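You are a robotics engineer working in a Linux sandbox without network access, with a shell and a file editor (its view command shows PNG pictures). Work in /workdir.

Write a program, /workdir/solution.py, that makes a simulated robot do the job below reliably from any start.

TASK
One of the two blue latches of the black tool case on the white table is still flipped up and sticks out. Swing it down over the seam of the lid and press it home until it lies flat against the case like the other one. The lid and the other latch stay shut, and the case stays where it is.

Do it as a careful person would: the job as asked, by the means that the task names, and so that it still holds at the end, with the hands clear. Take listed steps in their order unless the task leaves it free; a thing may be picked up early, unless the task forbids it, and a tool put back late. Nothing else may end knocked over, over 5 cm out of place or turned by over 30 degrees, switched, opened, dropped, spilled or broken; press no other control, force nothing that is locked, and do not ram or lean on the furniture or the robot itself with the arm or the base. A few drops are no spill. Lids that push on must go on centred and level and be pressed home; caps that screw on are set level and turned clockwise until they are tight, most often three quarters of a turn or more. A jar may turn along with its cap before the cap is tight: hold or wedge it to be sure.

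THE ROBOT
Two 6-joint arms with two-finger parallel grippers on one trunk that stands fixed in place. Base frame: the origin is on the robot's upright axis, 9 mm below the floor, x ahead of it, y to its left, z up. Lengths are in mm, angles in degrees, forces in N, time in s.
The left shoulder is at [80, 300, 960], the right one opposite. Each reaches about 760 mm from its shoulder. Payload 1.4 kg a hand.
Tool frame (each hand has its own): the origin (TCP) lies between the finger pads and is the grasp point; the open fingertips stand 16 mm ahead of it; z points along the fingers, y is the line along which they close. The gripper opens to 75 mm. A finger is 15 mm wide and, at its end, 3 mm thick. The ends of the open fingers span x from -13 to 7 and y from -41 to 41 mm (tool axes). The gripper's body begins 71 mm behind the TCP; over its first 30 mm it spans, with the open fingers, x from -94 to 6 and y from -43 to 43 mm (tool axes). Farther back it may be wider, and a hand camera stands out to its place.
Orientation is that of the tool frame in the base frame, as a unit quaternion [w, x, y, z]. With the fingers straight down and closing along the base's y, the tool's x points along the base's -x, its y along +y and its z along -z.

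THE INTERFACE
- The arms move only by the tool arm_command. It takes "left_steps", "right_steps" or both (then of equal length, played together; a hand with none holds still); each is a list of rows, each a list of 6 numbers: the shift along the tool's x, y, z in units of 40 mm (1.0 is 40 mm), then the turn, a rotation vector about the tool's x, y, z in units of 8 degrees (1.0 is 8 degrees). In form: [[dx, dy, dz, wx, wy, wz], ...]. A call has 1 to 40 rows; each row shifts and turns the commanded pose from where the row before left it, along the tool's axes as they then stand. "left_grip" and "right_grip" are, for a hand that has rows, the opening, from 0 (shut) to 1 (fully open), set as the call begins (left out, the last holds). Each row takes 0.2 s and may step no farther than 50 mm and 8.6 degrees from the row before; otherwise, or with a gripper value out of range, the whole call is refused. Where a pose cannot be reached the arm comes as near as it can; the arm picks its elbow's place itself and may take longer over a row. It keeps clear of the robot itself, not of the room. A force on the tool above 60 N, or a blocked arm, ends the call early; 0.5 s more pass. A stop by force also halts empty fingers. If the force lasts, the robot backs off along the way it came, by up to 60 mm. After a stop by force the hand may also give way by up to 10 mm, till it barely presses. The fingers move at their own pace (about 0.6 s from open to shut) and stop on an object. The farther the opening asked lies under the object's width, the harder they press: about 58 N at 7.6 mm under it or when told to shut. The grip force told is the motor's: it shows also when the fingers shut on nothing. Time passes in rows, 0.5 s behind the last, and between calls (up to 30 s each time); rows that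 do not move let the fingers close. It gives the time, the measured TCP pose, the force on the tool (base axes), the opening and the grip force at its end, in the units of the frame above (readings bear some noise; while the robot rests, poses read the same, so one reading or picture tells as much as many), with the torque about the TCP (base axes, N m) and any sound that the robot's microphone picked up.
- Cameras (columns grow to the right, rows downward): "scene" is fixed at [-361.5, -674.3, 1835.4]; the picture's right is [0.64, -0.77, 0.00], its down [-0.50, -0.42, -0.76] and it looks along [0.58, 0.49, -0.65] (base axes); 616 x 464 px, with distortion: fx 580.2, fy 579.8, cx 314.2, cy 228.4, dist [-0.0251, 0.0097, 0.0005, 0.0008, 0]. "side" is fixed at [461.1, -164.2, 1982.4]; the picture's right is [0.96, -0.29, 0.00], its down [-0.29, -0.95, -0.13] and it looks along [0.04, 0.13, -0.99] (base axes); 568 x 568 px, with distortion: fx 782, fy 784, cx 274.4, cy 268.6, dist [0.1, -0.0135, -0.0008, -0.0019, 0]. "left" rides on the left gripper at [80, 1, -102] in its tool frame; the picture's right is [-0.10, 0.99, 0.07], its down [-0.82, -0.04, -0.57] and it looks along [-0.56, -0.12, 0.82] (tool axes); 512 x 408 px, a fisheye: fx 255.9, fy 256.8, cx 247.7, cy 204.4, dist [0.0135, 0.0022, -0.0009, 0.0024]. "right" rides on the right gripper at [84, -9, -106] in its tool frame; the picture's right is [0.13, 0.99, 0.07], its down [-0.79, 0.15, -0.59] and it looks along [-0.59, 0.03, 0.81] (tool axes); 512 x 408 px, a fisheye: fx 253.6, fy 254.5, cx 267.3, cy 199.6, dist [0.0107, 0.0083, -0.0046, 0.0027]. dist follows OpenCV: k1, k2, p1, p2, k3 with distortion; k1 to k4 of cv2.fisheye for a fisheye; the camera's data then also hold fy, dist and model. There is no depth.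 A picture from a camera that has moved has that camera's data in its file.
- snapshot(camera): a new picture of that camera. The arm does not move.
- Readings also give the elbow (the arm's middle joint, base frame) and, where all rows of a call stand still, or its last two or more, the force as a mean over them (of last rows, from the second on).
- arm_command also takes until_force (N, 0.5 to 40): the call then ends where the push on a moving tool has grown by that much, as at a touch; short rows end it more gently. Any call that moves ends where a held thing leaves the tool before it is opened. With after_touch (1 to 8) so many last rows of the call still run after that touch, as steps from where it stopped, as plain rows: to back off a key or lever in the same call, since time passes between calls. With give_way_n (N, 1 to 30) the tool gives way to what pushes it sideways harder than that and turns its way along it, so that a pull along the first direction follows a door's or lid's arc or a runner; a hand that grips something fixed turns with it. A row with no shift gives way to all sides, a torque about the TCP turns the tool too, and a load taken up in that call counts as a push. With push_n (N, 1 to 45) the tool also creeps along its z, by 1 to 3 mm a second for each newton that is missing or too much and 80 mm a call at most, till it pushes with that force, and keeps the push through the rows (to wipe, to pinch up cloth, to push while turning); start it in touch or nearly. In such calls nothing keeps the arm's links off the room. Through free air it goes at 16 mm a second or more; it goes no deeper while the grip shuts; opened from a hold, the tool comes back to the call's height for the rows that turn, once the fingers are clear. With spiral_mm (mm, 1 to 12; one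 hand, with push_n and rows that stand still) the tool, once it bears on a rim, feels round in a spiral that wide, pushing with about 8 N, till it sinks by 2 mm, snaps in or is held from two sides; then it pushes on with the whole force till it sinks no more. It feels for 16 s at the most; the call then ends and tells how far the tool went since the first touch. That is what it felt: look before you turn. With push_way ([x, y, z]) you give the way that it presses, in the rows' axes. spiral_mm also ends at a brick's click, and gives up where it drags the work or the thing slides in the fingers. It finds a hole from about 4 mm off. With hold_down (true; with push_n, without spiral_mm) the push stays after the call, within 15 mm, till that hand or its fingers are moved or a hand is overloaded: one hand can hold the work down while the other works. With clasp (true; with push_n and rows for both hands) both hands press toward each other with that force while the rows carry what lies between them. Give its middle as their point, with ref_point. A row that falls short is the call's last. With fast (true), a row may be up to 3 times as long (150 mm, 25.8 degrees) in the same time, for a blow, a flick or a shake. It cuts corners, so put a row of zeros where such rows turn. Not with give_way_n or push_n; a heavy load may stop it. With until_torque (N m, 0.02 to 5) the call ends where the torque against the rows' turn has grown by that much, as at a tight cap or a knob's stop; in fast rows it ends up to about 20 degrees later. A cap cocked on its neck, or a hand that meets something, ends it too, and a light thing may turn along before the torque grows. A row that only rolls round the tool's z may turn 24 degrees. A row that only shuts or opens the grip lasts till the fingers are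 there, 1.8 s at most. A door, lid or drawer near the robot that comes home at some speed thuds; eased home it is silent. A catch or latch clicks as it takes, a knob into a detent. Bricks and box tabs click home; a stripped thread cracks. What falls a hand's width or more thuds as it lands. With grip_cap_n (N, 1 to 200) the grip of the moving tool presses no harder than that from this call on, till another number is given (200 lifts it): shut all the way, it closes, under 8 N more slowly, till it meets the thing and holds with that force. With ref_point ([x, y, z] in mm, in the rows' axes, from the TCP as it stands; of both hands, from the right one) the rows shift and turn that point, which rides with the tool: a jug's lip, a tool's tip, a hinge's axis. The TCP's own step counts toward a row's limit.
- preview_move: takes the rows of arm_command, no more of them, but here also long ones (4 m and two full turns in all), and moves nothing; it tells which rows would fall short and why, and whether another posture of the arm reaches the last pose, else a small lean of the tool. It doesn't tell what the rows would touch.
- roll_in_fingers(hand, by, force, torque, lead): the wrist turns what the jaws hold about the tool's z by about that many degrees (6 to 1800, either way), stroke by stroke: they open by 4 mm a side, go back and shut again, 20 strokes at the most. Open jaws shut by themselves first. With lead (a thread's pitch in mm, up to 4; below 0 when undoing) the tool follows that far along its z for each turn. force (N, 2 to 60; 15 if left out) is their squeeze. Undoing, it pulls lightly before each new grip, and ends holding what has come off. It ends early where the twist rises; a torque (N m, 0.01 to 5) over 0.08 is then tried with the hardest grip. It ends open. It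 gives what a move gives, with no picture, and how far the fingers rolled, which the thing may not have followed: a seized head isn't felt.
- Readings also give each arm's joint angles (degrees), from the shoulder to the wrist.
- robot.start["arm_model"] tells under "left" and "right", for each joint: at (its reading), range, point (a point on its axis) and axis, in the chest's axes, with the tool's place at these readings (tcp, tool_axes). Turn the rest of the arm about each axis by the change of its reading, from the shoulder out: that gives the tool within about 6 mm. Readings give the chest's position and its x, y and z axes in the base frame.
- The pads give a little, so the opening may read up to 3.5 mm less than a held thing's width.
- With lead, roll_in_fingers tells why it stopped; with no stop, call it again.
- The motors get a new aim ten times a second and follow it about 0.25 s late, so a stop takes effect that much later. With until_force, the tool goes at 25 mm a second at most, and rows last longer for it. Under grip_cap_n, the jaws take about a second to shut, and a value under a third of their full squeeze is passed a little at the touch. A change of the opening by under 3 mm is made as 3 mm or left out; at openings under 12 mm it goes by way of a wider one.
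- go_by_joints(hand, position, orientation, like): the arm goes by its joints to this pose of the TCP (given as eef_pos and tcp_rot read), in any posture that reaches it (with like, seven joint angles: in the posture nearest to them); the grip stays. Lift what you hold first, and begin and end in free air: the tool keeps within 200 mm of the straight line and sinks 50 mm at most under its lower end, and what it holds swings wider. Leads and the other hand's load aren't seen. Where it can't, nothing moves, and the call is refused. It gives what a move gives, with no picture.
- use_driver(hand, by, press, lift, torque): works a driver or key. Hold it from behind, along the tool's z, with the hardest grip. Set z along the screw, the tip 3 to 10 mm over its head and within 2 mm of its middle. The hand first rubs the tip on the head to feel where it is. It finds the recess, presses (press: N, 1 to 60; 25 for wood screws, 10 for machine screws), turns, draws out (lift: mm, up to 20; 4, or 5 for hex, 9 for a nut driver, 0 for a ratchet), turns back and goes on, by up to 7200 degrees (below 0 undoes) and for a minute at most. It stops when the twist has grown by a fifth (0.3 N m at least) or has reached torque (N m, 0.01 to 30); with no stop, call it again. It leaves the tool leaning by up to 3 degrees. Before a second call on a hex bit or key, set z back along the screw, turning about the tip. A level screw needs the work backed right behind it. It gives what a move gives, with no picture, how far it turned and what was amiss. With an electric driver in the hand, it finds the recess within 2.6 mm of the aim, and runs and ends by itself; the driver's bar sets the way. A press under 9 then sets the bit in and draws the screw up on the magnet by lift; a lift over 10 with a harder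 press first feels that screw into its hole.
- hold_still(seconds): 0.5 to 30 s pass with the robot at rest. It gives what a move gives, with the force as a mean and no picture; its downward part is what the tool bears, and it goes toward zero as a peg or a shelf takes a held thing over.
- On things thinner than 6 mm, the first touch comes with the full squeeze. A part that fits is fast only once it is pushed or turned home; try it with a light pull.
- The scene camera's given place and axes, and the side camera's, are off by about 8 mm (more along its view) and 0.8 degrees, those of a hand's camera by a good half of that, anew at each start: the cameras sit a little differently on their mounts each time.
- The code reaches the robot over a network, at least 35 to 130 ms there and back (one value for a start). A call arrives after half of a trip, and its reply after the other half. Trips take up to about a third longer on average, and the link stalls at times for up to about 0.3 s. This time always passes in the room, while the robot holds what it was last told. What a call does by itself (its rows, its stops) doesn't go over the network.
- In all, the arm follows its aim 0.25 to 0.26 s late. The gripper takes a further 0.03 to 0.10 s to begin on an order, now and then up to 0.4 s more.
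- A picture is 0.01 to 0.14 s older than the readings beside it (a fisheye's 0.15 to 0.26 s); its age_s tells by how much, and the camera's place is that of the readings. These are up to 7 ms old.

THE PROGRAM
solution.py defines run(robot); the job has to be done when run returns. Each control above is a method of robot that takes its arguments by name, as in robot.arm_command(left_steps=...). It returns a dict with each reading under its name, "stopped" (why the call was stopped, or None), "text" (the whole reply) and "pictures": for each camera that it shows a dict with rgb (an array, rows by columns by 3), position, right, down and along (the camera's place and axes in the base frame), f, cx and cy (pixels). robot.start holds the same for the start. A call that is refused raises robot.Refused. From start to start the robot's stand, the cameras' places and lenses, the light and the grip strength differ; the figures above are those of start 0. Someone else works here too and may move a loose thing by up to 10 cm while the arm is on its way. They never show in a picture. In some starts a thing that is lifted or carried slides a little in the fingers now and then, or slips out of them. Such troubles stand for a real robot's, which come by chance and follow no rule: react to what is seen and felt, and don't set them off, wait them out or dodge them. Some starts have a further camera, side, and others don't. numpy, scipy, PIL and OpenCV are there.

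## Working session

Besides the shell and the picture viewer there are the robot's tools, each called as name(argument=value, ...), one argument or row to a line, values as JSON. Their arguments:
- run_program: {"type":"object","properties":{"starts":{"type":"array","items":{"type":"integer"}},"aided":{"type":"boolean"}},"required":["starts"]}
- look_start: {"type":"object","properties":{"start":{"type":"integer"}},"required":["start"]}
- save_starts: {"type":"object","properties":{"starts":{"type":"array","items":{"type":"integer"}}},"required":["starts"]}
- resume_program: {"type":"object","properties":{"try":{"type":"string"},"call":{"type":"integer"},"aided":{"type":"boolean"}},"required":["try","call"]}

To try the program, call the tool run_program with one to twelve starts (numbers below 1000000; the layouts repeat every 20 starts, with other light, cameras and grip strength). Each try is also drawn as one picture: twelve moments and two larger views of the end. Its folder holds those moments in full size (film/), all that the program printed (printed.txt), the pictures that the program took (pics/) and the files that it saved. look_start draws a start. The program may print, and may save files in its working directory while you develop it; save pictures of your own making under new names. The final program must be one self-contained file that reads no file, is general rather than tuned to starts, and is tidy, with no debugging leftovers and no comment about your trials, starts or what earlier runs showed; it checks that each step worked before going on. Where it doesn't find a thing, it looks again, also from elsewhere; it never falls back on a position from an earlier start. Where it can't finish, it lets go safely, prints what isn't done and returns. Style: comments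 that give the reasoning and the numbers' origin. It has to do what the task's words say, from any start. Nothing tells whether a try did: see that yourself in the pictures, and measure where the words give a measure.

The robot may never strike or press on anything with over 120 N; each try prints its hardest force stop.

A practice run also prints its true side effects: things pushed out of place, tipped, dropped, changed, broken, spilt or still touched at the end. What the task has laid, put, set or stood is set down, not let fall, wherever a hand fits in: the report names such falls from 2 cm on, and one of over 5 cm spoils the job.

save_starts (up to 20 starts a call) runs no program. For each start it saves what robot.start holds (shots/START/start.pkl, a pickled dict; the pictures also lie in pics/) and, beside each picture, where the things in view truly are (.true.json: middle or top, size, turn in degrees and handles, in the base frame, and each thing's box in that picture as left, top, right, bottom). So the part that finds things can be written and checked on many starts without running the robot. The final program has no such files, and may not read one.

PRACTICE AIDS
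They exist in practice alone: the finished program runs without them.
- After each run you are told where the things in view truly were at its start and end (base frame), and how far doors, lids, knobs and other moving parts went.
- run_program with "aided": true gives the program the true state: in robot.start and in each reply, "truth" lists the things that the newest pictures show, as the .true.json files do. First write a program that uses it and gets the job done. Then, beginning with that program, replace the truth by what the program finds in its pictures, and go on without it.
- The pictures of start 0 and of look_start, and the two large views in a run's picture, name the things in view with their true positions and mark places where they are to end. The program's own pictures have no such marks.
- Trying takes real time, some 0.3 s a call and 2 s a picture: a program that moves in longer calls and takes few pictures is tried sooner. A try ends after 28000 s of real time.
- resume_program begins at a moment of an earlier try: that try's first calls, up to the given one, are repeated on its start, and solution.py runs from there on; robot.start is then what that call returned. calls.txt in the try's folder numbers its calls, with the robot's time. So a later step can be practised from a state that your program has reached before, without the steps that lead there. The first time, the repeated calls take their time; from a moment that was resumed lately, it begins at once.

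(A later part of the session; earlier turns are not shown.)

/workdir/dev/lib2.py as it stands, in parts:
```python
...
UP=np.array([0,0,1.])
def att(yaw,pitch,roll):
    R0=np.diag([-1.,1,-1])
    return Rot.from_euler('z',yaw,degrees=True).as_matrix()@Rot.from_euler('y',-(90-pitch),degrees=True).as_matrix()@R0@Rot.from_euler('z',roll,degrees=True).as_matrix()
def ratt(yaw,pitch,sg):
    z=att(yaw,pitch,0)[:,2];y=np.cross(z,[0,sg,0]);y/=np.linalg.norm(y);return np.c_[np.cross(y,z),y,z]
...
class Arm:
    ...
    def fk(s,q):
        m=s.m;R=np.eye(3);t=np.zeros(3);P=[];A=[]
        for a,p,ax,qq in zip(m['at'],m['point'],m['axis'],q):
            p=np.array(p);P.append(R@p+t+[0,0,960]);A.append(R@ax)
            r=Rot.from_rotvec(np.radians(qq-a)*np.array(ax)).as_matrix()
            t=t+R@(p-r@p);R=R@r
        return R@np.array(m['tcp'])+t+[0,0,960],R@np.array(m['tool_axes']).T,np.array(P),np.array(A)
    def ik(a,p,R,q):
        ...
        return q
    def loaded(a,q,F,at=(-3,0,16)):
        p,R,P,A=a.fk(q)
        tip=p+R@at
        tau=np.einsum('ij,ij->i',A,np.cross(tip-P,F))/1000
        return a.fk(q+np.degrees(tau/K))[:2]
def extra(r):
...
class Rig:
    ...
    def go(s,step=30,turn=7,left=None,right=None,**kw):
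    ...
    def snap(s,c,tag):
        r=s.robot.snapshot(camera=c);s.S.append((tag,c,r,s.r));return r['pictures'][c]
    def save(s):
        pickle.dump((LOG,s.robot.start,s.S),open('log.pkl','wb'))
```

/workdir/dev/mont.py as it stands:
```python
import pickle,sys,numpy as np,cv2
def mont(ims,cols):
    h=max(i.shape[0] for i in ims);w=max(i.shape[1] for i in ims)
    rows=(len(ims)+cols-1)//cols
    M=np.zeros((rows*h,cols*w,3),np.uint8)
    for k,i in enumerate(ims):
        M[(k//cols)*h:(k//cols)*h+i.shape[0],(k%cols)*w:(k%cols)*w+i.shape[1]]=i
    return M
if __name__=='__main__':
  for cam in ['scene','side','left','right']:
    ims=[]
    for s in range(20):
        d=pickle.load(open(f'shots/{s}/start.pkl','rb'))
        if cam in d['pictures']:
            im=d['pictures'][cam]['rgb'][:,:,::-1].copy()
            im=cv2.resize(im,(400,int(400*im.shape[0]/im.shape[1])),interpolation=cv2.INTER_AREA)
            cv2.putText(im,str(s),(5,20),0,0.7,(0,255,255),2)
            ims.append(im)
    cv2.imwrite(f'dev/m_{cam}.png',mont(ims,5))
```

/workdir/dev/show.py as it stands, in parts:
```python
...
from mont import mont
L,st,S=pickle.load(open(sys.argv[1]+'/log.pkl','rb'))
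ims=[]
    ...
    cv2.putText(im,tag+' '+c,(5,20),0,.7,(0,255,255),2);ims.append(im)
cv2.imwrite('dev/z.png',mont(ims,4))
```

```bash
cd /workdir; python - <<'EOF'
s=open('dev/lib2.py').read()
s=s.replace("def loaded(a,q,F,at=(-3,0,16)):","def loaded(a,q,F,at=(-3,0,16),T=np.zeros(3)):").replace("np.cross(tip-P,F))/1000\n","np.cross(tip-P,F))/1000+A@T\n")
open('dev/lib2.py','w').write(s)
EOF
cat > dev/exp2.py <<'EOF'
UL,UR=-16,-80
def run(robot):
    T=[t for t in robot.start['truth'] if 'left' in t['name']][0]
    P=np.array(T['pivot']);ax=np.array(T['axis']);ax/=np.linalg.norm(ax)
    n=np.cross([0,0,1],ax);up=UP
    yaw=np.degrees(np.arctan2(-n[1],-n[0]));Rc=Rot.from_euler('z',yaw,degrees=True).as_matrix()
    g=Rig(robot);a=g.A['left'];b=g.A['right']
    P2=[]
    def tr():
        t=[t for t in g.r['truth'] if 'left' in t['name']]
        t2=[t for t in g.r['truth'] if 'right' in t['name']]
        if t2 and not P2: P2.append(np.array(t2[0]['pivot']))
        return np.r_[t[0]['now'],-(t[0]['pivot']-P)@n,(t[0]['pivot']-P)@ax,np.degrees(np.arctan2(-t[0]['axis'][0],t[0]['axis'][1]))-yaw,-(t2[0]['pivot']-P2[0])@n if t2 else 99] if t else (99,0)
    def lift(a):
        p=a.p.copy();p[2]=1020;p[0]-=10;return p,a.R
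    g.go(left=lift(a),right=lift(b),left_grip=0,right_grip=0)
    g.go(left=(np.array([330,150,1060.]),att(-25,75,0)),right=(np.array([330,-230,1060.]),att(15,75,0)))
    g.snap('left','look');g.snap('right','look')
    RL=att(yaw-28,30,-52);RR=Rc@ratt(18,34,1)
    tip=lambda o,z,u=UL:(P+o*n+z*up+u*ax-RL@[-3,0,16],RL)
    bar=lambda back,z=0:(P+26*n+UR*ax+(z-45)*up-back*RR[:,2],RR)
    def rel(a,at=(-3,0,16)):
        d=a.p+a.R@at-P
        return np.array([d@n,d@ax,d[2],np.degrees(np.arcsin(-a.R[2,2])),np.degrees(np.arctan2(a.R[1,2],a.R[0,2]))-yaw])
    def show(*t): print(*t,'L',rel(a),a.F,'R',rel(b,(0,0,0)),b.F,b.T[2],b.w,'tr',tr())
    g.go(left=tip(150,100,60),right=bar(160,40),right_grip=.5)
    g.snap('left','far');g.snap('right','far')
    g.go(left=tip(90,70,20),right=bar(90,20))
    g.snap('left','mid');g.snap('right','mid')
    g.go(right=bar(30,8),step=10)
    g.go(right=bar(-2,5),step=8)
    g.go(right=bar(-2,3),step=.4,right_grip=0);show('grip');g.snap('right','grip')
    g.go(left=tip(36,35));g.snap('left','over')
    for th in [80,50,20]:
        t=np.radians(th)
        g.go(left=tip(32*np.sin(t)+8*np.cos(t),-32*np.cos(t)+8*np.sin(t)-4),step=6)
    g.go(left=tip(9,-33),step=3);show('down');g.snap('left','down');g.snap('side','down')
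    qb=b.q.copy()
    for f,d in [(2,4),(6,7),(10,10),(14,13),(18,15),(22,16),(26,16),(30,16),(34,16),(38,16)]:
        o,u,z,*_=rel(a)
        qa=a.ik(*tip(o,z),a.q)
        r=g.go(left=a.loaded(qa,-f*n-d*up),right=b.loaded(qb,max(0,f-3)*n-min(10,.6*f)*up,(0,0,0),min(.6,.025*f)*up),step=8,turn=2)
        show(f,d,np.array([np.linalg.norm(x.cp-x.p) for x in(a,b)]+[np.degrees(Rot.from_matrix(x.cR.T@x.R).magnitude()) for x in(a,b)]).round())
        if r['stopped'] or tr()[1]>25: break
    g.snap('left','press');g.snap('right','press');g.snap('side','press')
    if not r['stopped']:
        g.go(left=a.fk(qa)[:2],right=b.fk(qb)[:2],step=20,turn=4)
    show('unload')
    g.go(left=tip(60,-10,15),right=(b.cp,b.cR),right_grip=.5,step=10)
    g.go(left=tip(150,100,60),right=bar(160,40));show('away')
    g.snap('left','away');g.snap('right','away')
    g.save()
EOF
cat dev/lib2.py dev/exp2.py > solution.py
```

```text
(no output)
```

run_program(
  starts=[2,22,9,13,8,1],
  aided=true,
)

```text
start 2: the program ran to its end; ended at 42 s after 37 calls; force stops 0; side effects: none; picture: runs/011_start2/film.png
truly, at the start (base frame, mm): tool case left latch middle [598.0, 78.0, 981.0], turned to 80.0 degrees (shut 0.0, open 80.0); tool case right latch middle [635.0, -160.0, 956.0], turned to -0.0 degrees (shut 0.0, open 80.0)
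truly, at the end (base frame, mm): tool case left latch middle [632.0, 77.0, 956.0], turned to -0.0 degrees (shut 0.0, open 80.0); tool case right latch middle [630.0, -163.0, 956.0], turned to -0.0 degrees (shut 0.0, open 80.0); tool case lid middle [790.0, -44.0, 990.0], turned to -0.0 degrees (shut 0.0, open 60.0); tool case middle [769.0, -44.0, 933.0], turned -90.0 degrees
truly, parts that move: tool case left latch turns from 0 (shut) to 80 (open) degrees: 80 at the start, -0 to 80 on the way, -0 at the end; tool case right latch turns from 0 (shut) to 80 (open) degrees: -0 at the start, -0 to -0 on the way, -0 at the end; tool case lid turns from 0 (shut) to 60 (open) degrees: -0 at the start, -0 to -0 on the way, -0 at the end
grip L [ 93.9  23.   68.3  30.4 -28.2] [-3.7  1.4 -1.6] R [ 29.1 -79.4 -40.2  34.4  17.9] [-3.5 -1.4  2.1] -0.13 13.9 tr [80.  0.  0.  0.  0.]
down L [ 15.2 -19.1 -25.7  30.1 -28.9] [-12.7   4.1   0.9] R [ 27.7 -81.5 -40.1  34.5  17.7] [-2.9 -0.8  0.5] 0.13 13.9 tr [ 4.5  0.9 -2.   0.  -0.1]
2 4 [37. 14.  6.  2.] L [ 15.2 -18.6 -27.   30.5 -28.8] [-1.4 -0.6  3.8] R [ 28.1 -81.1 -40.5  34.5  17.6] [5.  1.8 1.8] 0.07 13.9 tr [ 4.6  1.9 -2.1  0.   0.8]
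6 7 [57. 55. 10. 10.] L [ 14.3 -17.4 -28.4  29.8 -28.2] [-5.3  0.7  6.3] R [ 30.5 -78.5 -41.6  34.6  18. ] [8.8 3.4 2.7] -0.02 13.9 tr [ 3.9  1.9 -2.1  0.  -0.1]
10 10 [79. 98. 13. 18.] L [ 14.1 -16.2 -29.7  30.1 -28. ] [-6.9 -0.6  8.9] R [ 32.4 -77.8 -44.3  35.2  18.4] [8.4 0.8 5. ] -0.1 13.9 tr [ 4.   1.9 -2.1  0.  -0.1]
14 13 [100. 141.  16.  26.] L [ 13.2 -15.  -31.3  30.1 -27.7] [-13.2  -1.1  11.6] R [ 33.8 -76.7 -46.2  35.4  18.6] [9.7 2.  7.2] -0.29 13.9 tr [ 3.3  1.9 -2.1  0.  -0.1]
   !! ['heard: click']
18 15 [113. 176.  19.  33.] L [  9.9 -13.6 -32.8  29.8 -27.2] [-15.1   0.1  12.8] R [ 35.  -76.  -47.4  35.7  18.8] [ 9.9 -0.3  8. ] -0.29 13.9 tr [-0.   1.9 -2.1  0.  -0.1]
22 16 [120. 192.  20.  36.] L [  9.  -12.2 -33.7  30.3 -26.9] [-21.8  -1.5  15.8] R [ 36.8 -75.5 -49.9  36.3  19.2] [16.4  1.2  8.4] -0.5 13.9 tr [-0.   1.9 -2.1  0.  -0.1]
26 16 [122. 210.  21.  40.] L [  7.5 -10.8 -33.2  30.6 -26.7] [-26.7  -1.3  16.5] R [ 37.4 -74.6 -50.4  36.5  19.3] [19.2  3.   8.6] -0.48 13.9 tr [-0.   1.9 -2.1 -0.6 -0.1]
   !! ['stops so far: 1', 'stopped in row 4 (right hand): the arm was blocked; the commanded pose is now the measured one']
30 16 [0. 0. 0. 0.] L [ 13.2 -16.6 -30.1  31.  -30.1] [0.6 0.4 1.9] R [ 26.3 -76.  -41.2  32.8  16.5] [-5.1 -2.6  1.1] -0.16 13.9 tr [-0.   9.9 -1.5 -3.4 -5.1]
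unload L [ 13.2 -16.6 -30.1  31.  -30.1] [0.6 0.4 1.9] R [ 26.3 -76.  -41.2  32.8  16.5] [-5.1 -2.6  1.1] -0.16 13.9 tr [-0.   9.9 -1.5 -3.4 -5.1]
   !! ['stops so far: 1']
   !! ['stops so far: 1']
away L [146.9  55.2  90.2  29.5 -24.3] [-1.4 -1.2 -2.5] R [ 150.4 -122.8   80.5   38.2   20.8] [3.8 2.3 0.4] -0.09 37.8 tr [-0.   9.9 -2.5 -3.4 -5.1]

start 22: the program ran to its end; ended at 39 s after 36 calls; force stops 0; side effects: none; picture: runs/011_start22/film.png
truly, at the start (base frame, mm): tool case left latch middle [598.0, 78.0, 981.0], turned to 80.0 degrees (shut 0.0, open 80.0); tool case right latch middle [635.0, -160.0, 956.0], turned to -0.0 degrees (shut 0.0, open 80.0)
truly, at the end (base frame, mm): tool case left latch middle [624.0, 80.0, 956.0], turned to -0.0 degrees (shut 0.0, open 80.0); tool case right latch middle [632.0, -160.0, 956.0], turned to -0.0 degrees (shut 0.0, open 80.0); tool case lid middle [787.0, -34.0, 990.0], turned to -0.0 degrees (shut 0.0, open 60.0); tool case middle [766.0, -35.0, 933.0], turned -88.0 degrees
truly, parts that move: tool case left latch turns from 0 (shut) to 80 (open) degrees: 80 at the start, -0 to 80 on the way, -0 at the end; tool case right latch turns from 0 (shut) to 80 (open) degrees: -0 at the start, -0 to -0 on the way, -0 at the end; tool case lid turns from 0 (shut) to 60 (open) degrees: -0 at the start, -0 to -0 on the way, -0 at the end
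grip L [ 92.1  21.9  67.6  30.4 -28.1] [-4.3  1.6 -1.5] R [ 28.3 -80.5 -40.6  34.5  18. ] [-3.3 -1.1  1.8] 0.05 13.6 tr [80.  0.  0.  0.  0.]
down L [ 15.7 -15.9 -27.3  30.2 -28.5] [-7.7  2.7  1.4] R [ 28.3 -80.6 -40.6  34.4  18.2] [-1.9  0.   1.1] 0.05 13.6 tr [1.7 0.  0.  0.  0. ]
2 4 [36. 15.  6.  2.] L [ 15.7 -15.  -28.4  30.4 -28.3] [ 1.3 -0.9  4.5] R [ 29.1 -79.3 -41.   34.5  18.1] [2.3 1.4 1.1] 0.06 13.6 tr [1.6 0.  0.  0.  0. ]
   !! ['heard: click']
6 7 [55. 55.  9. 10.] L [ 14.2 -13.8 -30.4  30.1 -27.9] [-3.1 -0.7  7.3] R [ 31.  -77.  -42.7  34.6  18.8] [ 0.9 -0.1  3.7] -0.05 13.6 tr [0.1 0.  0.  0.  0. ]
10 10 [77. 98. 12. 18.] L [ 13.4 -13.  -32.   30.3 -27.6] [-11.   -0.4   9.2] R [ 33.  -75.9 -45.1  35.2  19.1] [6.2 0.4 5. ] 0.17 13.6 tr [-0.  0.  0.  0.  0.]
14 13 [ 98. 142.  16.  26.] L [ 13.1 -11.8 -33.3  30.6 -27.4] [-12.5  -0.6  14.3] R [ 34.3 -74.9 -46.5  35.5  19.3] [12.4  1.7  9.3] 0.15 13.6 tr [-0.  0.  0.  0.  0.]
18 15 [111. 175.  18.  33.] L [ 12.4 -10.7 -34.6  30.8 -27.1] [-17.6  -0.3  16.9] R [ 35.9 -74.6 -48.9  35.9  19.6] [12.   0.8  8.5] -0.24 13.6 tr [-0.  0.  0.  0.  0.]
22 16 [117. 192.  20.  37.] L [ 11.8  -9.4 -34.8  30.8 -26.9] [-22.7  -0.5  16.1] R [ 37.3 -73.8 -50.4  36.2  19.8] [16.9  0.7  8.9] -0.24 13.6 tr [-0.  0.  0.  0.  0.]
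   !! ['stops so far: 1', 'stopped in row 4 (right hand): the arm was blocked; the commanded pose is now the measured one']
26 16 [0. 0. 0. 0.] L [ 15.2 -12.4 -29.7  30.8 -28.9] [-3.1  1.9  4.6] R [ 29.9 -75.3 -41.7  33.2  17.9] [-3.5 -2.5  0.4] -0.16 13.9 tr [-0.   2.   0.9 -1.1 -3. ]
unload L [ 15.2 -12.4 -29.7  30.8 -28.9] [-3.1  1.9  4.6] R [ 29.9 -75.3 -41.7  33.2  17.9] [-3.5 -2.5  0.4] -0.16 13.9 tr [-0.   2.   0.9 -1.1 -3. ]
   !! ['stops so far: 1']
   !! ['stops so far: 1']
away L [147.4  57.   92.9  30.3 -25.6] [ 4.9 -2.7  1.3] R [ 148.8 -122.2   81.7   37.1   20. ] [ 3.5  1.1 -0.2] -0.01 37.7 tr [-0.   2.   0.9 -1.1 -3. ]

start 9: the program ran to its end; ended at 37 s after 36 calls; force stops 0; side effects: none; picture: runs/011_start9/film.png
truly, at the start (base frame, mm): tool case left latch middle [619.0, 5.0, 964.0], turned to 80.0 degrees (shut 0.0, open 80.0); tool case right latch middle [618.0, -236.0, 939.0], turned to -0.0 degrees (shut 0.0, open 80.0)
truly, at the end (base frame, mm): tool case left latch middle [658.0, -2.0, 939.0], turned to -0.0 degrees (shut 0.0, open 80.0); tool case right latch middle [609.0, -237.0, 939.0], turned to -0.0 degrees (shut 0.0, open 80.0); tool case lid middle [789.0, -152.0, 974.0], turned to -0.0 degrees (shut 0.0, open 60.0); tool case middle [769.0, -147.0, 916.0], turned -102.0 degrees
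truly, parts that move: tool case left latch turns from 0 (shut) to 80 (open) degrees: 80 at the start, -0 to 80 on the way, -0 at the end; tool case right latch turns from 0 (shut) to 80 (open) degrees: -0 at the start, -0 to -0 on the way, -0 at the end; tool case lid turns from 0 (shut) to 60 (open) degrees: -0 at the start, -0 to -0 on the way, -0 at the end
grip L [ 93.6  22.8  69.6  30.4 -28.1] [-4.7  1.1 -2.3] R [ 24.3 -79.3 -29.7  33.   18.1] [-5.2 -0.2  2.4] -0.18 13.1 tr [80.   1.9  1.2  0.1  0. ]
down L [ 11.5 -17.7 -28.3  29.7 -28.1] [-6.7  1.6 -0.8] R [ 24.2 -79.3 -29.7  33.   18.1] [-4.2 -0.9  2.3] -0.17 13.1 tr [14.4  1.9  1.2  0.1  0. ]
2 4 [25. 15.  4.  2.] L [ 13.8 -10.2 -42.2  32.3 -26.8] [-7.4  1.2  1.8] R [ 24.6 -78.5 -29.2  33.1  18.3] [-1.1 -0.6  0.7] -0.24 13.1 tr [4.3 1.9 1.2 0.1 0. ]
   !! ['heard: click']
6 7 [56. 55.  8. 10.] L [ 10.6  -9.1 -44.9  30.5 -26.3] [-2.4 -1.   6.7] R [ 26.9 -76.  -30.7  33.2  18.8] [5.9 2.1 1.4] -0.4 13.1 tr [0.3 1.9 1.2 0.1 0. ]
10 10 [79. 98. 11. 18.] L [  9.7  -8.2 -46.9  30.7 -26.2] [-14.3   4.2   9.9] R [ 28.8 -75.1 -33.9  33.7  19. ] [8.5 0.4 5.1] 0.05 13.1 tr [-0.   1.9  1.2  0.1  0. ]
14 13 [102. 141.  15.  26.] L [  9.3  -7.7 -47.8  31.  -26.3] [-11.3   1.2  13.5] R [ 29.9 -74.3 -35.7  34.   19.3] [ 8.8 -1.7  6.6] -0.3 13.1 tr [-0.   2.   0.2  0.1  0.1]
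18 15 [116. 174.  17.  33.] L [  7.5  -7.5 -48.4  30.6 -25.9] [-17.4   2.3  16.2] R [ 31.8 -74.2 -39.2  34.6  19.4] [11.9 -0.5  7.2] -0.52 13.1 tr [-0.   3.1 -0.7 -0.6 -0.9]
22 16 [122. 193.  19.  37.] L [  3.2  -7.7 -48.3  30.1 -25.9] [-15.7   0.   16.9] R [ 31.9 -73.8 -39.7  34.8  19.7] [18.  -0.7  8.2] -0.64 13.1 tr [-0.   7.3 -2.3 -2.8 -6.8]
   !! ['stops so far: 1', 'stopped in row 4 (right hand): the arm was blocked; the commanded pose is now the measured one']
26 16 [0. 0. 0. 0.] L [  4.8 -11.7 -45.   30.3 -28.5] [ 1.7 -0.4  0.6] R [ 21.2 -77.2 -29.2  31.1  16.8] [-5.1 -1.7  1.5] -0.18 13.1 tr [ -0.   15.3  -2.5  -5.8 -11.8]
unload L [  4.8 -11.7 -45.   30.3 -28.5] [ 1.7 -0.4  0.6] R [ 21.2 -77.2 -29.2  31.1  16.8] [-5.1 -1.7  1.5] -0.18 13.1 tr [ -0.   15.3  -2.5  -5.8 -11.8]
   !! ['stops so far: 1']
   !! ['stops so far: 1']
away L [146.1  53.9  96.7  29.6 -25. ] [ 6.3 -3.8  1.8] R [ 149.5 -122.1   83.7   37.2   20.7] [5.3 1.1 2.1] -0.02 37.0 tr [ -0.   15.3  -2.5  -5.8 -11.8]

start 13: the program ran to its end; ended at 37 s after 36 calls; force stops 0; side effects: none; picture: runs/011_start13/film.png
truly, at the start (base frame, mm): tool case left latch middle [566.0, 51.0, 976.0], turned to 80.0 degrees (shut 0.0, open 80.0)
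truly, at the end (base frame, mm): tool case left latch middle [594.0, 52.0, 952.0], turned to -0.0 degrees (shut 0.0, open 80.0); tool case right latch middle [582.0, -188.0, 952.0], turned to -0.0 degrees (shut 0.0, open 80.0); tool case lid middle [746.0, -76.0, 986.0], turned to -0.0 degrees (shut 0.0, open 60.0); tool case middle [726.0, -75.0, 928.0], turned -93.0 degrees
truly, parts that move: tool case left latch turns from 0 (shut) to 80 (open) degrees: 80 at the start, -0 to 80 on the way, -0 at the end; tool case right latch turns from 0 (shut) to 80 (open) degrees: -0 at the start, -0 to -0 on the way, -0 at the end; tool case lid turns from 0 (shut) to 60 (open) degrees: -0 at the start, -0 to -0 on the way, -0 at the end
grip L [ 94.7  23.7  69.3  30.7 -28.3] [-2.7  1.9 -0.2] R [ 29.9 -79.8 -43.6  34.6  17.7] [-4.7 -2.   1.9] -0.14 13.9 tr [80.  0. -1. -0.  0.]
down L [ 11.5 -17.9 -28.4  29.8 -28.1] [-5.3  1.2 -1.2] R [ 29.9 -79.7 -43.6  34.6  17.7] [-4.  -1.5  0.7] -0.06 13.9 tr [ 5.1  0.   0.  -0.   0. ]
2 4 [25. 13.  4.  2.] L [ 13.6 -13.3 -39.6  31.8 -27.4] [ 0.9 -2.2  3. ] R [ 30.7 -79.3 -43.7  34.7  18. ] [1.8 1.5 1.8] 0.0 13.9 tr [ 4.9  0.   0.  -0.   0. ]
6 7 [51. 53.  8. 10.] L [ 12.2 -12.1 -41.5  30.8 -27.1] [-4.4 -0.7  7.3] R [ 33.  -77.1 -45.1  34.9  18.5] [7.3 4.7 3.6] -0.15 13.9 tr [ 3.6  0.  -1.  -0.   0. ]
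10 10 [72. 96. 11. 18.] L [ 11.6 -11.3 -42.4  30.6 -26.9] [-9.8  1.   9.1] R [ 34.5 -76.7 -47.6  35.2  18.6] [7.5 1.2 6.8] -0.14 13.9 tr [ 3.1  0.  -1.  -0.   0. ]
   !! ['heard: click']
14 13 [ 91. 139.  15.  26.] L [  8.5 -10.2 -43.9  30.3 -26.3] [-10.9  -0.5  13.2] R [ 36.  -76.2 -49.   35.6  18.8] [11.9  0.7  7.6] -0.15 13.9 tr [-0.  0. -1. -0.  0.]
18 15 [104. 171.  17.  33.] L [  7.8  -9.4 -44.6  30.3 -26.1] [-21.7   1.9  15.2] R [ 38.5 -76.4 -52.7  36.2  19. ] [14.6  0.1  8.3] -0.09 13.9 tr [-0.  0. -1. -0.  0.]
22 16 [109. 190.  19.  37.] L [  7.   -8.5 -44.8  30.6 -26. ] [-26.2   2.9  16.2] R [ 38.8 -76.1 -53.3  36.3  19.1] [18.6  0.2  7.9] -0.21 13.9 tr [-0.  0. -1. -0.  0.]
   !! ['stops so far: 1', 'stopped in row 4 (right hand): the arm was blocked; the commanded pose is now the measured one']
26 16 [0. 0. 0. 0.] L [ 11.7 -14.2 -41.5  30.7 -28.8] [0.5 0.3 0.9] R [ 30.8 -75.1 -44.9  32.8  17.6] [-2.4 -2.5  0.6] -0.04 13.9 tr [-0.   3.   0.1 -1.7 -3. ]
unload L [ 11.7 -14.2 -41.5  30.7 -28.8] [0.5 0.3 0.9] R [ 30.8 -75.1 -44.9  32.8  17.6] [-2.4 -2.5  0.6] -0.04 13.9 tr [-0.   3.   0.1 -1.7 -3. ]
   !! ['stops so far: 1']
   !! ['stops so far: 1']
away L [148.   57.   91.5  30.5 -24.9] [-1.5 -0.5 -3. ] R [ 151.  -120.2   76.6   38.3   19.8] [ 0.  -1.1 -3.2] 0.04 37.8 tr [-0.   3.   0.1 -1.7 -3. ]

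start 8: the program ran to its end; ended at 38 s after 36 calls; force stops 0; side effects: none; picture: runs/011_start8/film.png
truly, at the start (base frame, mm): tool case left latch middle [587.0, 123.0, 968.0], turned to 80.0 degrees (shut 0.0, open 80.0); tool case right latch middle [636.0, -113.0, 943.0], turned to -0.0 degrees (shut 0.0, open 80.0)
truly, at the end (base frame, mm): tool case left latch middle [613.0, 126.0, 943.0], turned to -0.0 degrees (shut 0.0, open 80.0); tool case right latch middle [637.0, -113.0, 943.0], turned to -0.0 degrees (shut 0.0, open 80.0); tool case lid middle [783.0, 22.0, 977.0], turned to -0.0 degrees (shut 0.0, open 60.0); tool case middle [762.0, 20.0, 920.0], turned -84.0 degrees
truly, parts that move: tool case left latch turns from 0 (shut) to 80 (open) degrees: 80 at the start, -0 to 80 on the way, -0 at the end; tool case right latch turns from 0 (shut) to 80 (open) degrees: -0 at the start, -0 to -0 on the way, -0 at the end; tool case lid turns from 0 (shut) to 60 (open) degrees: -0 at the start, -0 to -0 on the way, -0 at the end
grip L [ 94.1  21.5  68.6  30.2 -28.2] [-3.9  1.3 -1.9] R [ 27.3 -79.3 -39.4  34.6  18.1] [-4.2 -2.2  0.8] -0.14 14.3 tr [80.  0.  0.  0.  0.]
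down L [ 15.  -16.9 -28.   30.2 -28.8] [-10.2   2.7   1.4] R [ 27.2 -79.4 -39.5  34.6  18.1] [-4.5 -1.3 -0.1] -0.02 14.3 tr [3.4 0.  0.  0.  0. ]
2 4 [34. 14.  6.  2.] L [ 15.2 -16.7 -28.7  30.3 -28.5] [ 4.9 -2.   4.7] R [ 27.8 -79.1 -39.9  34.6  18.1] [-6.4 -2.1 -0.3] -0.09 14.3 tr [3.5 0.  0.  0.  0. ]
6 7 [51. 56.  9. 10.] L [ 13.2 -14.3 -30.7  29.9 -27.5] [-0.3 -2.3  5.5] R [ 30.3 -75.5 -41.2  34.8  18.7] [2.3 1.2 3.3] -0.1 14.3 tr [1.5 0.  0.  0.  0. ]
   !! ['heard: click']
10 10 [ 70. 101.  12.  18.] L [ 11.4 -13.  -32.4  29.9 -27.1] [-8.6 -1.7  9. ] R [ 32.  -75.4 -43.6  35.2  18.9] [8.1 2.6 5.7] -0.2 14.1 tr [-0.  0.  0.  0.  0.]
14 13 [ 89. 145.  15.  26.] L [ 10.9 -12.2 -33.8  30.2 -26.9] [-14.6  -1.2  12.5] R [ 33.3 -74.4 -45.4  35.7  19.3] [ 6.7 -0.9  6.5] -0.39 14.1 tr [-0.  0.  0.  0.  0.]
18 15 [101. 178.  17.  33.] L [ 10.1 -11.1 -34.5  30.4 -26.8] [-19.3   0.9  14.1] R [ 35.6 -73.9 -48.6  36.1  19.4] [12.8  1.   9.1] -0.49 14.1 tr [-0.  0.  0.  0.  0.]
22 16 [106. 197.  19.  37.] L [  9.4  -9.6 -34.9  30.4 -26.5] [-20.5  -1.9  17. ] R [ 36.4 -73.3 -49.5  36.5  19.7] [10.7 -1.8  8. ] -0.57 14.1 tr [-0.  0.  0.  0.  0.]
   !! ['stops so far: 1', 'stopped in row 4 (right hand): the arm was blocked; the commanded pose is now the measured one']
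26 16 [0. 0. 0. 0.] L [ 13.9 -13.9 -31.1  30.9 -29. ] [-2.8  1.3  2.6] R [ 28.7 -75.6 -40.6  33.4  17.8] [-4.4 -3.8  0.2] -0.23 14.1 tr [-0.   1.  -0.1  0.   1. ]
unload L [ 13.9 -13.9 -31.1  30.9 -29. ] [-2.8  1.3  2.6] R [ 28.7 -75.6 -40.6  33.4  17.8] [-4.4 -3.8  0.2] -0.23 14.1 tr [-0.   1.  -0.1  0.   1. ]
   !! ['stops so far: 1']
   !! ['stops so far: 1']
away L [148.7  57.4  91.4  30.1 -25.5] [ 1.3 -1.  -2.2] R [ 148.2 -119.9   82.4   37.    20. ] [3.5 1.8 0.2] -0.01 37.0 tr [-0.   1.  -0.1  0.   1. ]

start 1: the program ran to its end; ended at 36 s after 36 calls; force stops 0; side effects: none; picture: runs/011_start1/film.png
truly, at the start (base frame, mm): tool case left latch middle [607.0, 105.0, 978.0], turned to 80.0 degrees (shut 0.0, open 80.0); tool case right latch middle [649.0, -133.0, 953.0], turned to -0.0 degrees (shut 0.0, open 80.0)
truly, at the end (base frame, mm): tool case left latch middle [635.0, 110.0, 953.0], turned to -0.0 degrees (shut 0.0, open 80.0); tool case right latch middle [648.0, -129.0, 953.0], turned to -0.0 degrees (shut 0.0, open 80.0); tool case lid middle [800.0, -1.0, 987.0], turned to -0.0 degrees (shut 0.0, open 60.0); tool case middle [779.0, -2.0, 930.0], turned -87.0 degrees
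truly, parts that move: tool case left latch turns from 0 (shut) to 80 (open) degrees: 80 at the start, -0 to 80 on the way, -0 at the end; tool case right latch turns from 0 (shut) to 80 (open) degrees: -0 at the start, -0 to -0 on the way, -0 at the end; tool case lid turns from 0 (shut) to 60 (open) degrees: -0 at the start, -0 to -0 on the way, -0 at the end
grip L [ 92.9  23.4  69.   30.5 -28.4] [-4.7  1.  -1.9] R [ 24.8 -80.2 -35.6  34.   17.9] [-5.  -1.   1.1] -0.3 13.8 tr [80.   1.1  0.9  0.   0. ]
down L [ 10.7 -17.3 -28.5  29.5 -28.1] [-4.9  0.1  0.2] R [ 24.8 -80.2 -35.6  34.   17.9] [-5.4 -2.6  0.6] -0.39 13.8 tr [4.9 1.1 0.9 0.  0. ]
2 4 [29. 15.  5.  3.] L [ 12.2 -12.9 -35.6  31.1 -27.3] [-4.3  0.7  1.9] R [ 25.2 -79.6 -35.8  34.   17.9] [-1.3 -0.7  0.9] -0.11 13.8 tr [4.4 1.1 0.9 0.  0. ]
6 7 [53. 57.  8. 10.] L [ 10.6 -11.9 -37.6  30.6 -26.8] [-8.4  0.4  5.8] R [ 27.1 -77.5 -36.9  34.3  18.4] [6.7 2.6 4.4] -0.28 13.8 tr [2.5 1.1 0.9 0.  0. ]
   !! ['heard: click']
10 10 [ 73. 100.  12.  18.] L [  8.2 -10.9 -39.4  30.3 -26.5] [-6.5 -0.7  9.9] R [ 28.7 -76.9 -40.4  34.8  18.7] [5.  1.  6.1] -0.28 13.8 tr [-0.   1.1  0.9  0.   0. ]
14 13 [ 95. 145.  15.  26.] L [  7.6  -9.8 -40.6  30.7 -26.6] [-15.1  -1.5  13.4] R [ 30.1 -75.8 -42.   35.2  18.9] [ 6.2 -0.5  6.2] -0.42 13.8 tr [-0.   1.1  0.9  0.   0. ]
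18 15 [107. 178.  17.  33.] L [  7.1  -8.9 -41.4  31.  -26.6] [-18.3  -1.   15.9] R [ 31.8 -74.8 -44.5  35.5  19.3] [11.5  0.9  9.4] -0.41 13.8 tr [-0.   1.1  0.9  0.   0. ]
22 16 [112. 195.  19.  37.] L [  6.3  -7.9 -41.5  30.9 -26.3] [-20.9  -1.1  17.6] R [ 33.2 -74.2 -45.9  35.7  19.3] [18.9  2.   9. ] -0.37 13.8 tr [-0.   1.1  0.9  0.   0. ]
   !! ['stops so far: 1', 'stopped in row 4 (right hand): the arm was blocked; the commanded pose is now the measured one']
26 16 [0. 0. 0. 0.] L [ 11.  -11.8 -37.6  31.4 -29. ] [ 3.1 -0.9  1.7] R [ 24.8 -74.2 -36.1  32.3  17.7] [-4.3 -1.8  1.7] -0.23 13.8 tr [-0.   4.3  3.7 -1.1 -1.8]
unload L [ 11.  -11.8 -37.6  31.4 -29. ] [ 3.1 -0.9  1.7] R [ 24.8 -74.2 -36.1  32.3  17.7] [-4.3 -1.8  1.7] -0.23 13.8 tr [-0.   4.3  3.7 -1.1 -1.8]
   !! ['stops so far: 1']
   !! ['stops so far: 1']
away L [147.9  55.7  90.4  30.2 -24.7] [ 2.2 -1.6 -0.9] R [ 148.4 -122.5   83.    37.1   19.9] [4.5 1.9 1.3] -0.04 37.8 tr [-0.   4.2  2.7 -0.6 -1.8]
```

```bash
cd /workdir; cat > dev/show2.py <<'EOF'
import sys,pickle,cv2,glob,numpy as np
sys.path.insert(0,'dev')
from mont import mont
ims=[]
for d in sorted(glob.glob(sys.argv[1])):
  L,st,S=pickle.load(open(d+'/log.pkl','rb'))
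  for tag,c,r,last in S:
    if tag not in sys.argv[2].split(','): continue
    im=r['pictures'][c]['rgb'][:,:,::-1].copy()
    if im.shape[1]>520: im=cv2.resize(im,(512,int(512*im.shape[0]/im.shape[1])))
    cv2.putText(im,d[-7:]+' '+tag+' '+c,(5,20),0,.7,(0,255,255),2);ims.append(im)
    print(d,tag,c,im.shape,r['pictures'][c]['f'],r['pictures'][c]['model'])
cv2.imwrite('dev/z.png',mont(ims,4))
EOF
python dev/show2.py 'runs/011*' look
```

```text
runs/011_start1 look left (408, 512, 3) 239.7 fisheye
runs/011_start1 look right (408, 512, 3) 264.7 fisheye
runs/011_start13 look left (408, 512, 3) 257.1 fisheye
runs/011_start13 look right (408, 512, 3) 242.2 fisheye
runs/011_start2 look left (408, 512, 3) 242.7 fisheye
runs/011_start2 look right (408, 512, 3) 266.6 fisheye
runs/011_start22 look left (408, 512, 3) 248.6 fisheye
runs/011_start22 look right (408, 512, 3) 239.1 fisheye
runs/011_start8 look left (408, 512, 3) 240.5 fisheye
runs/011_start8 look right (408, 512, 3) 240.7 fisheye
runs/011_start9 look left (408, 512, 3) 250.0 fisheye
runs/011_start9 look right (408, 512, 3) 250.1 fisheye
```

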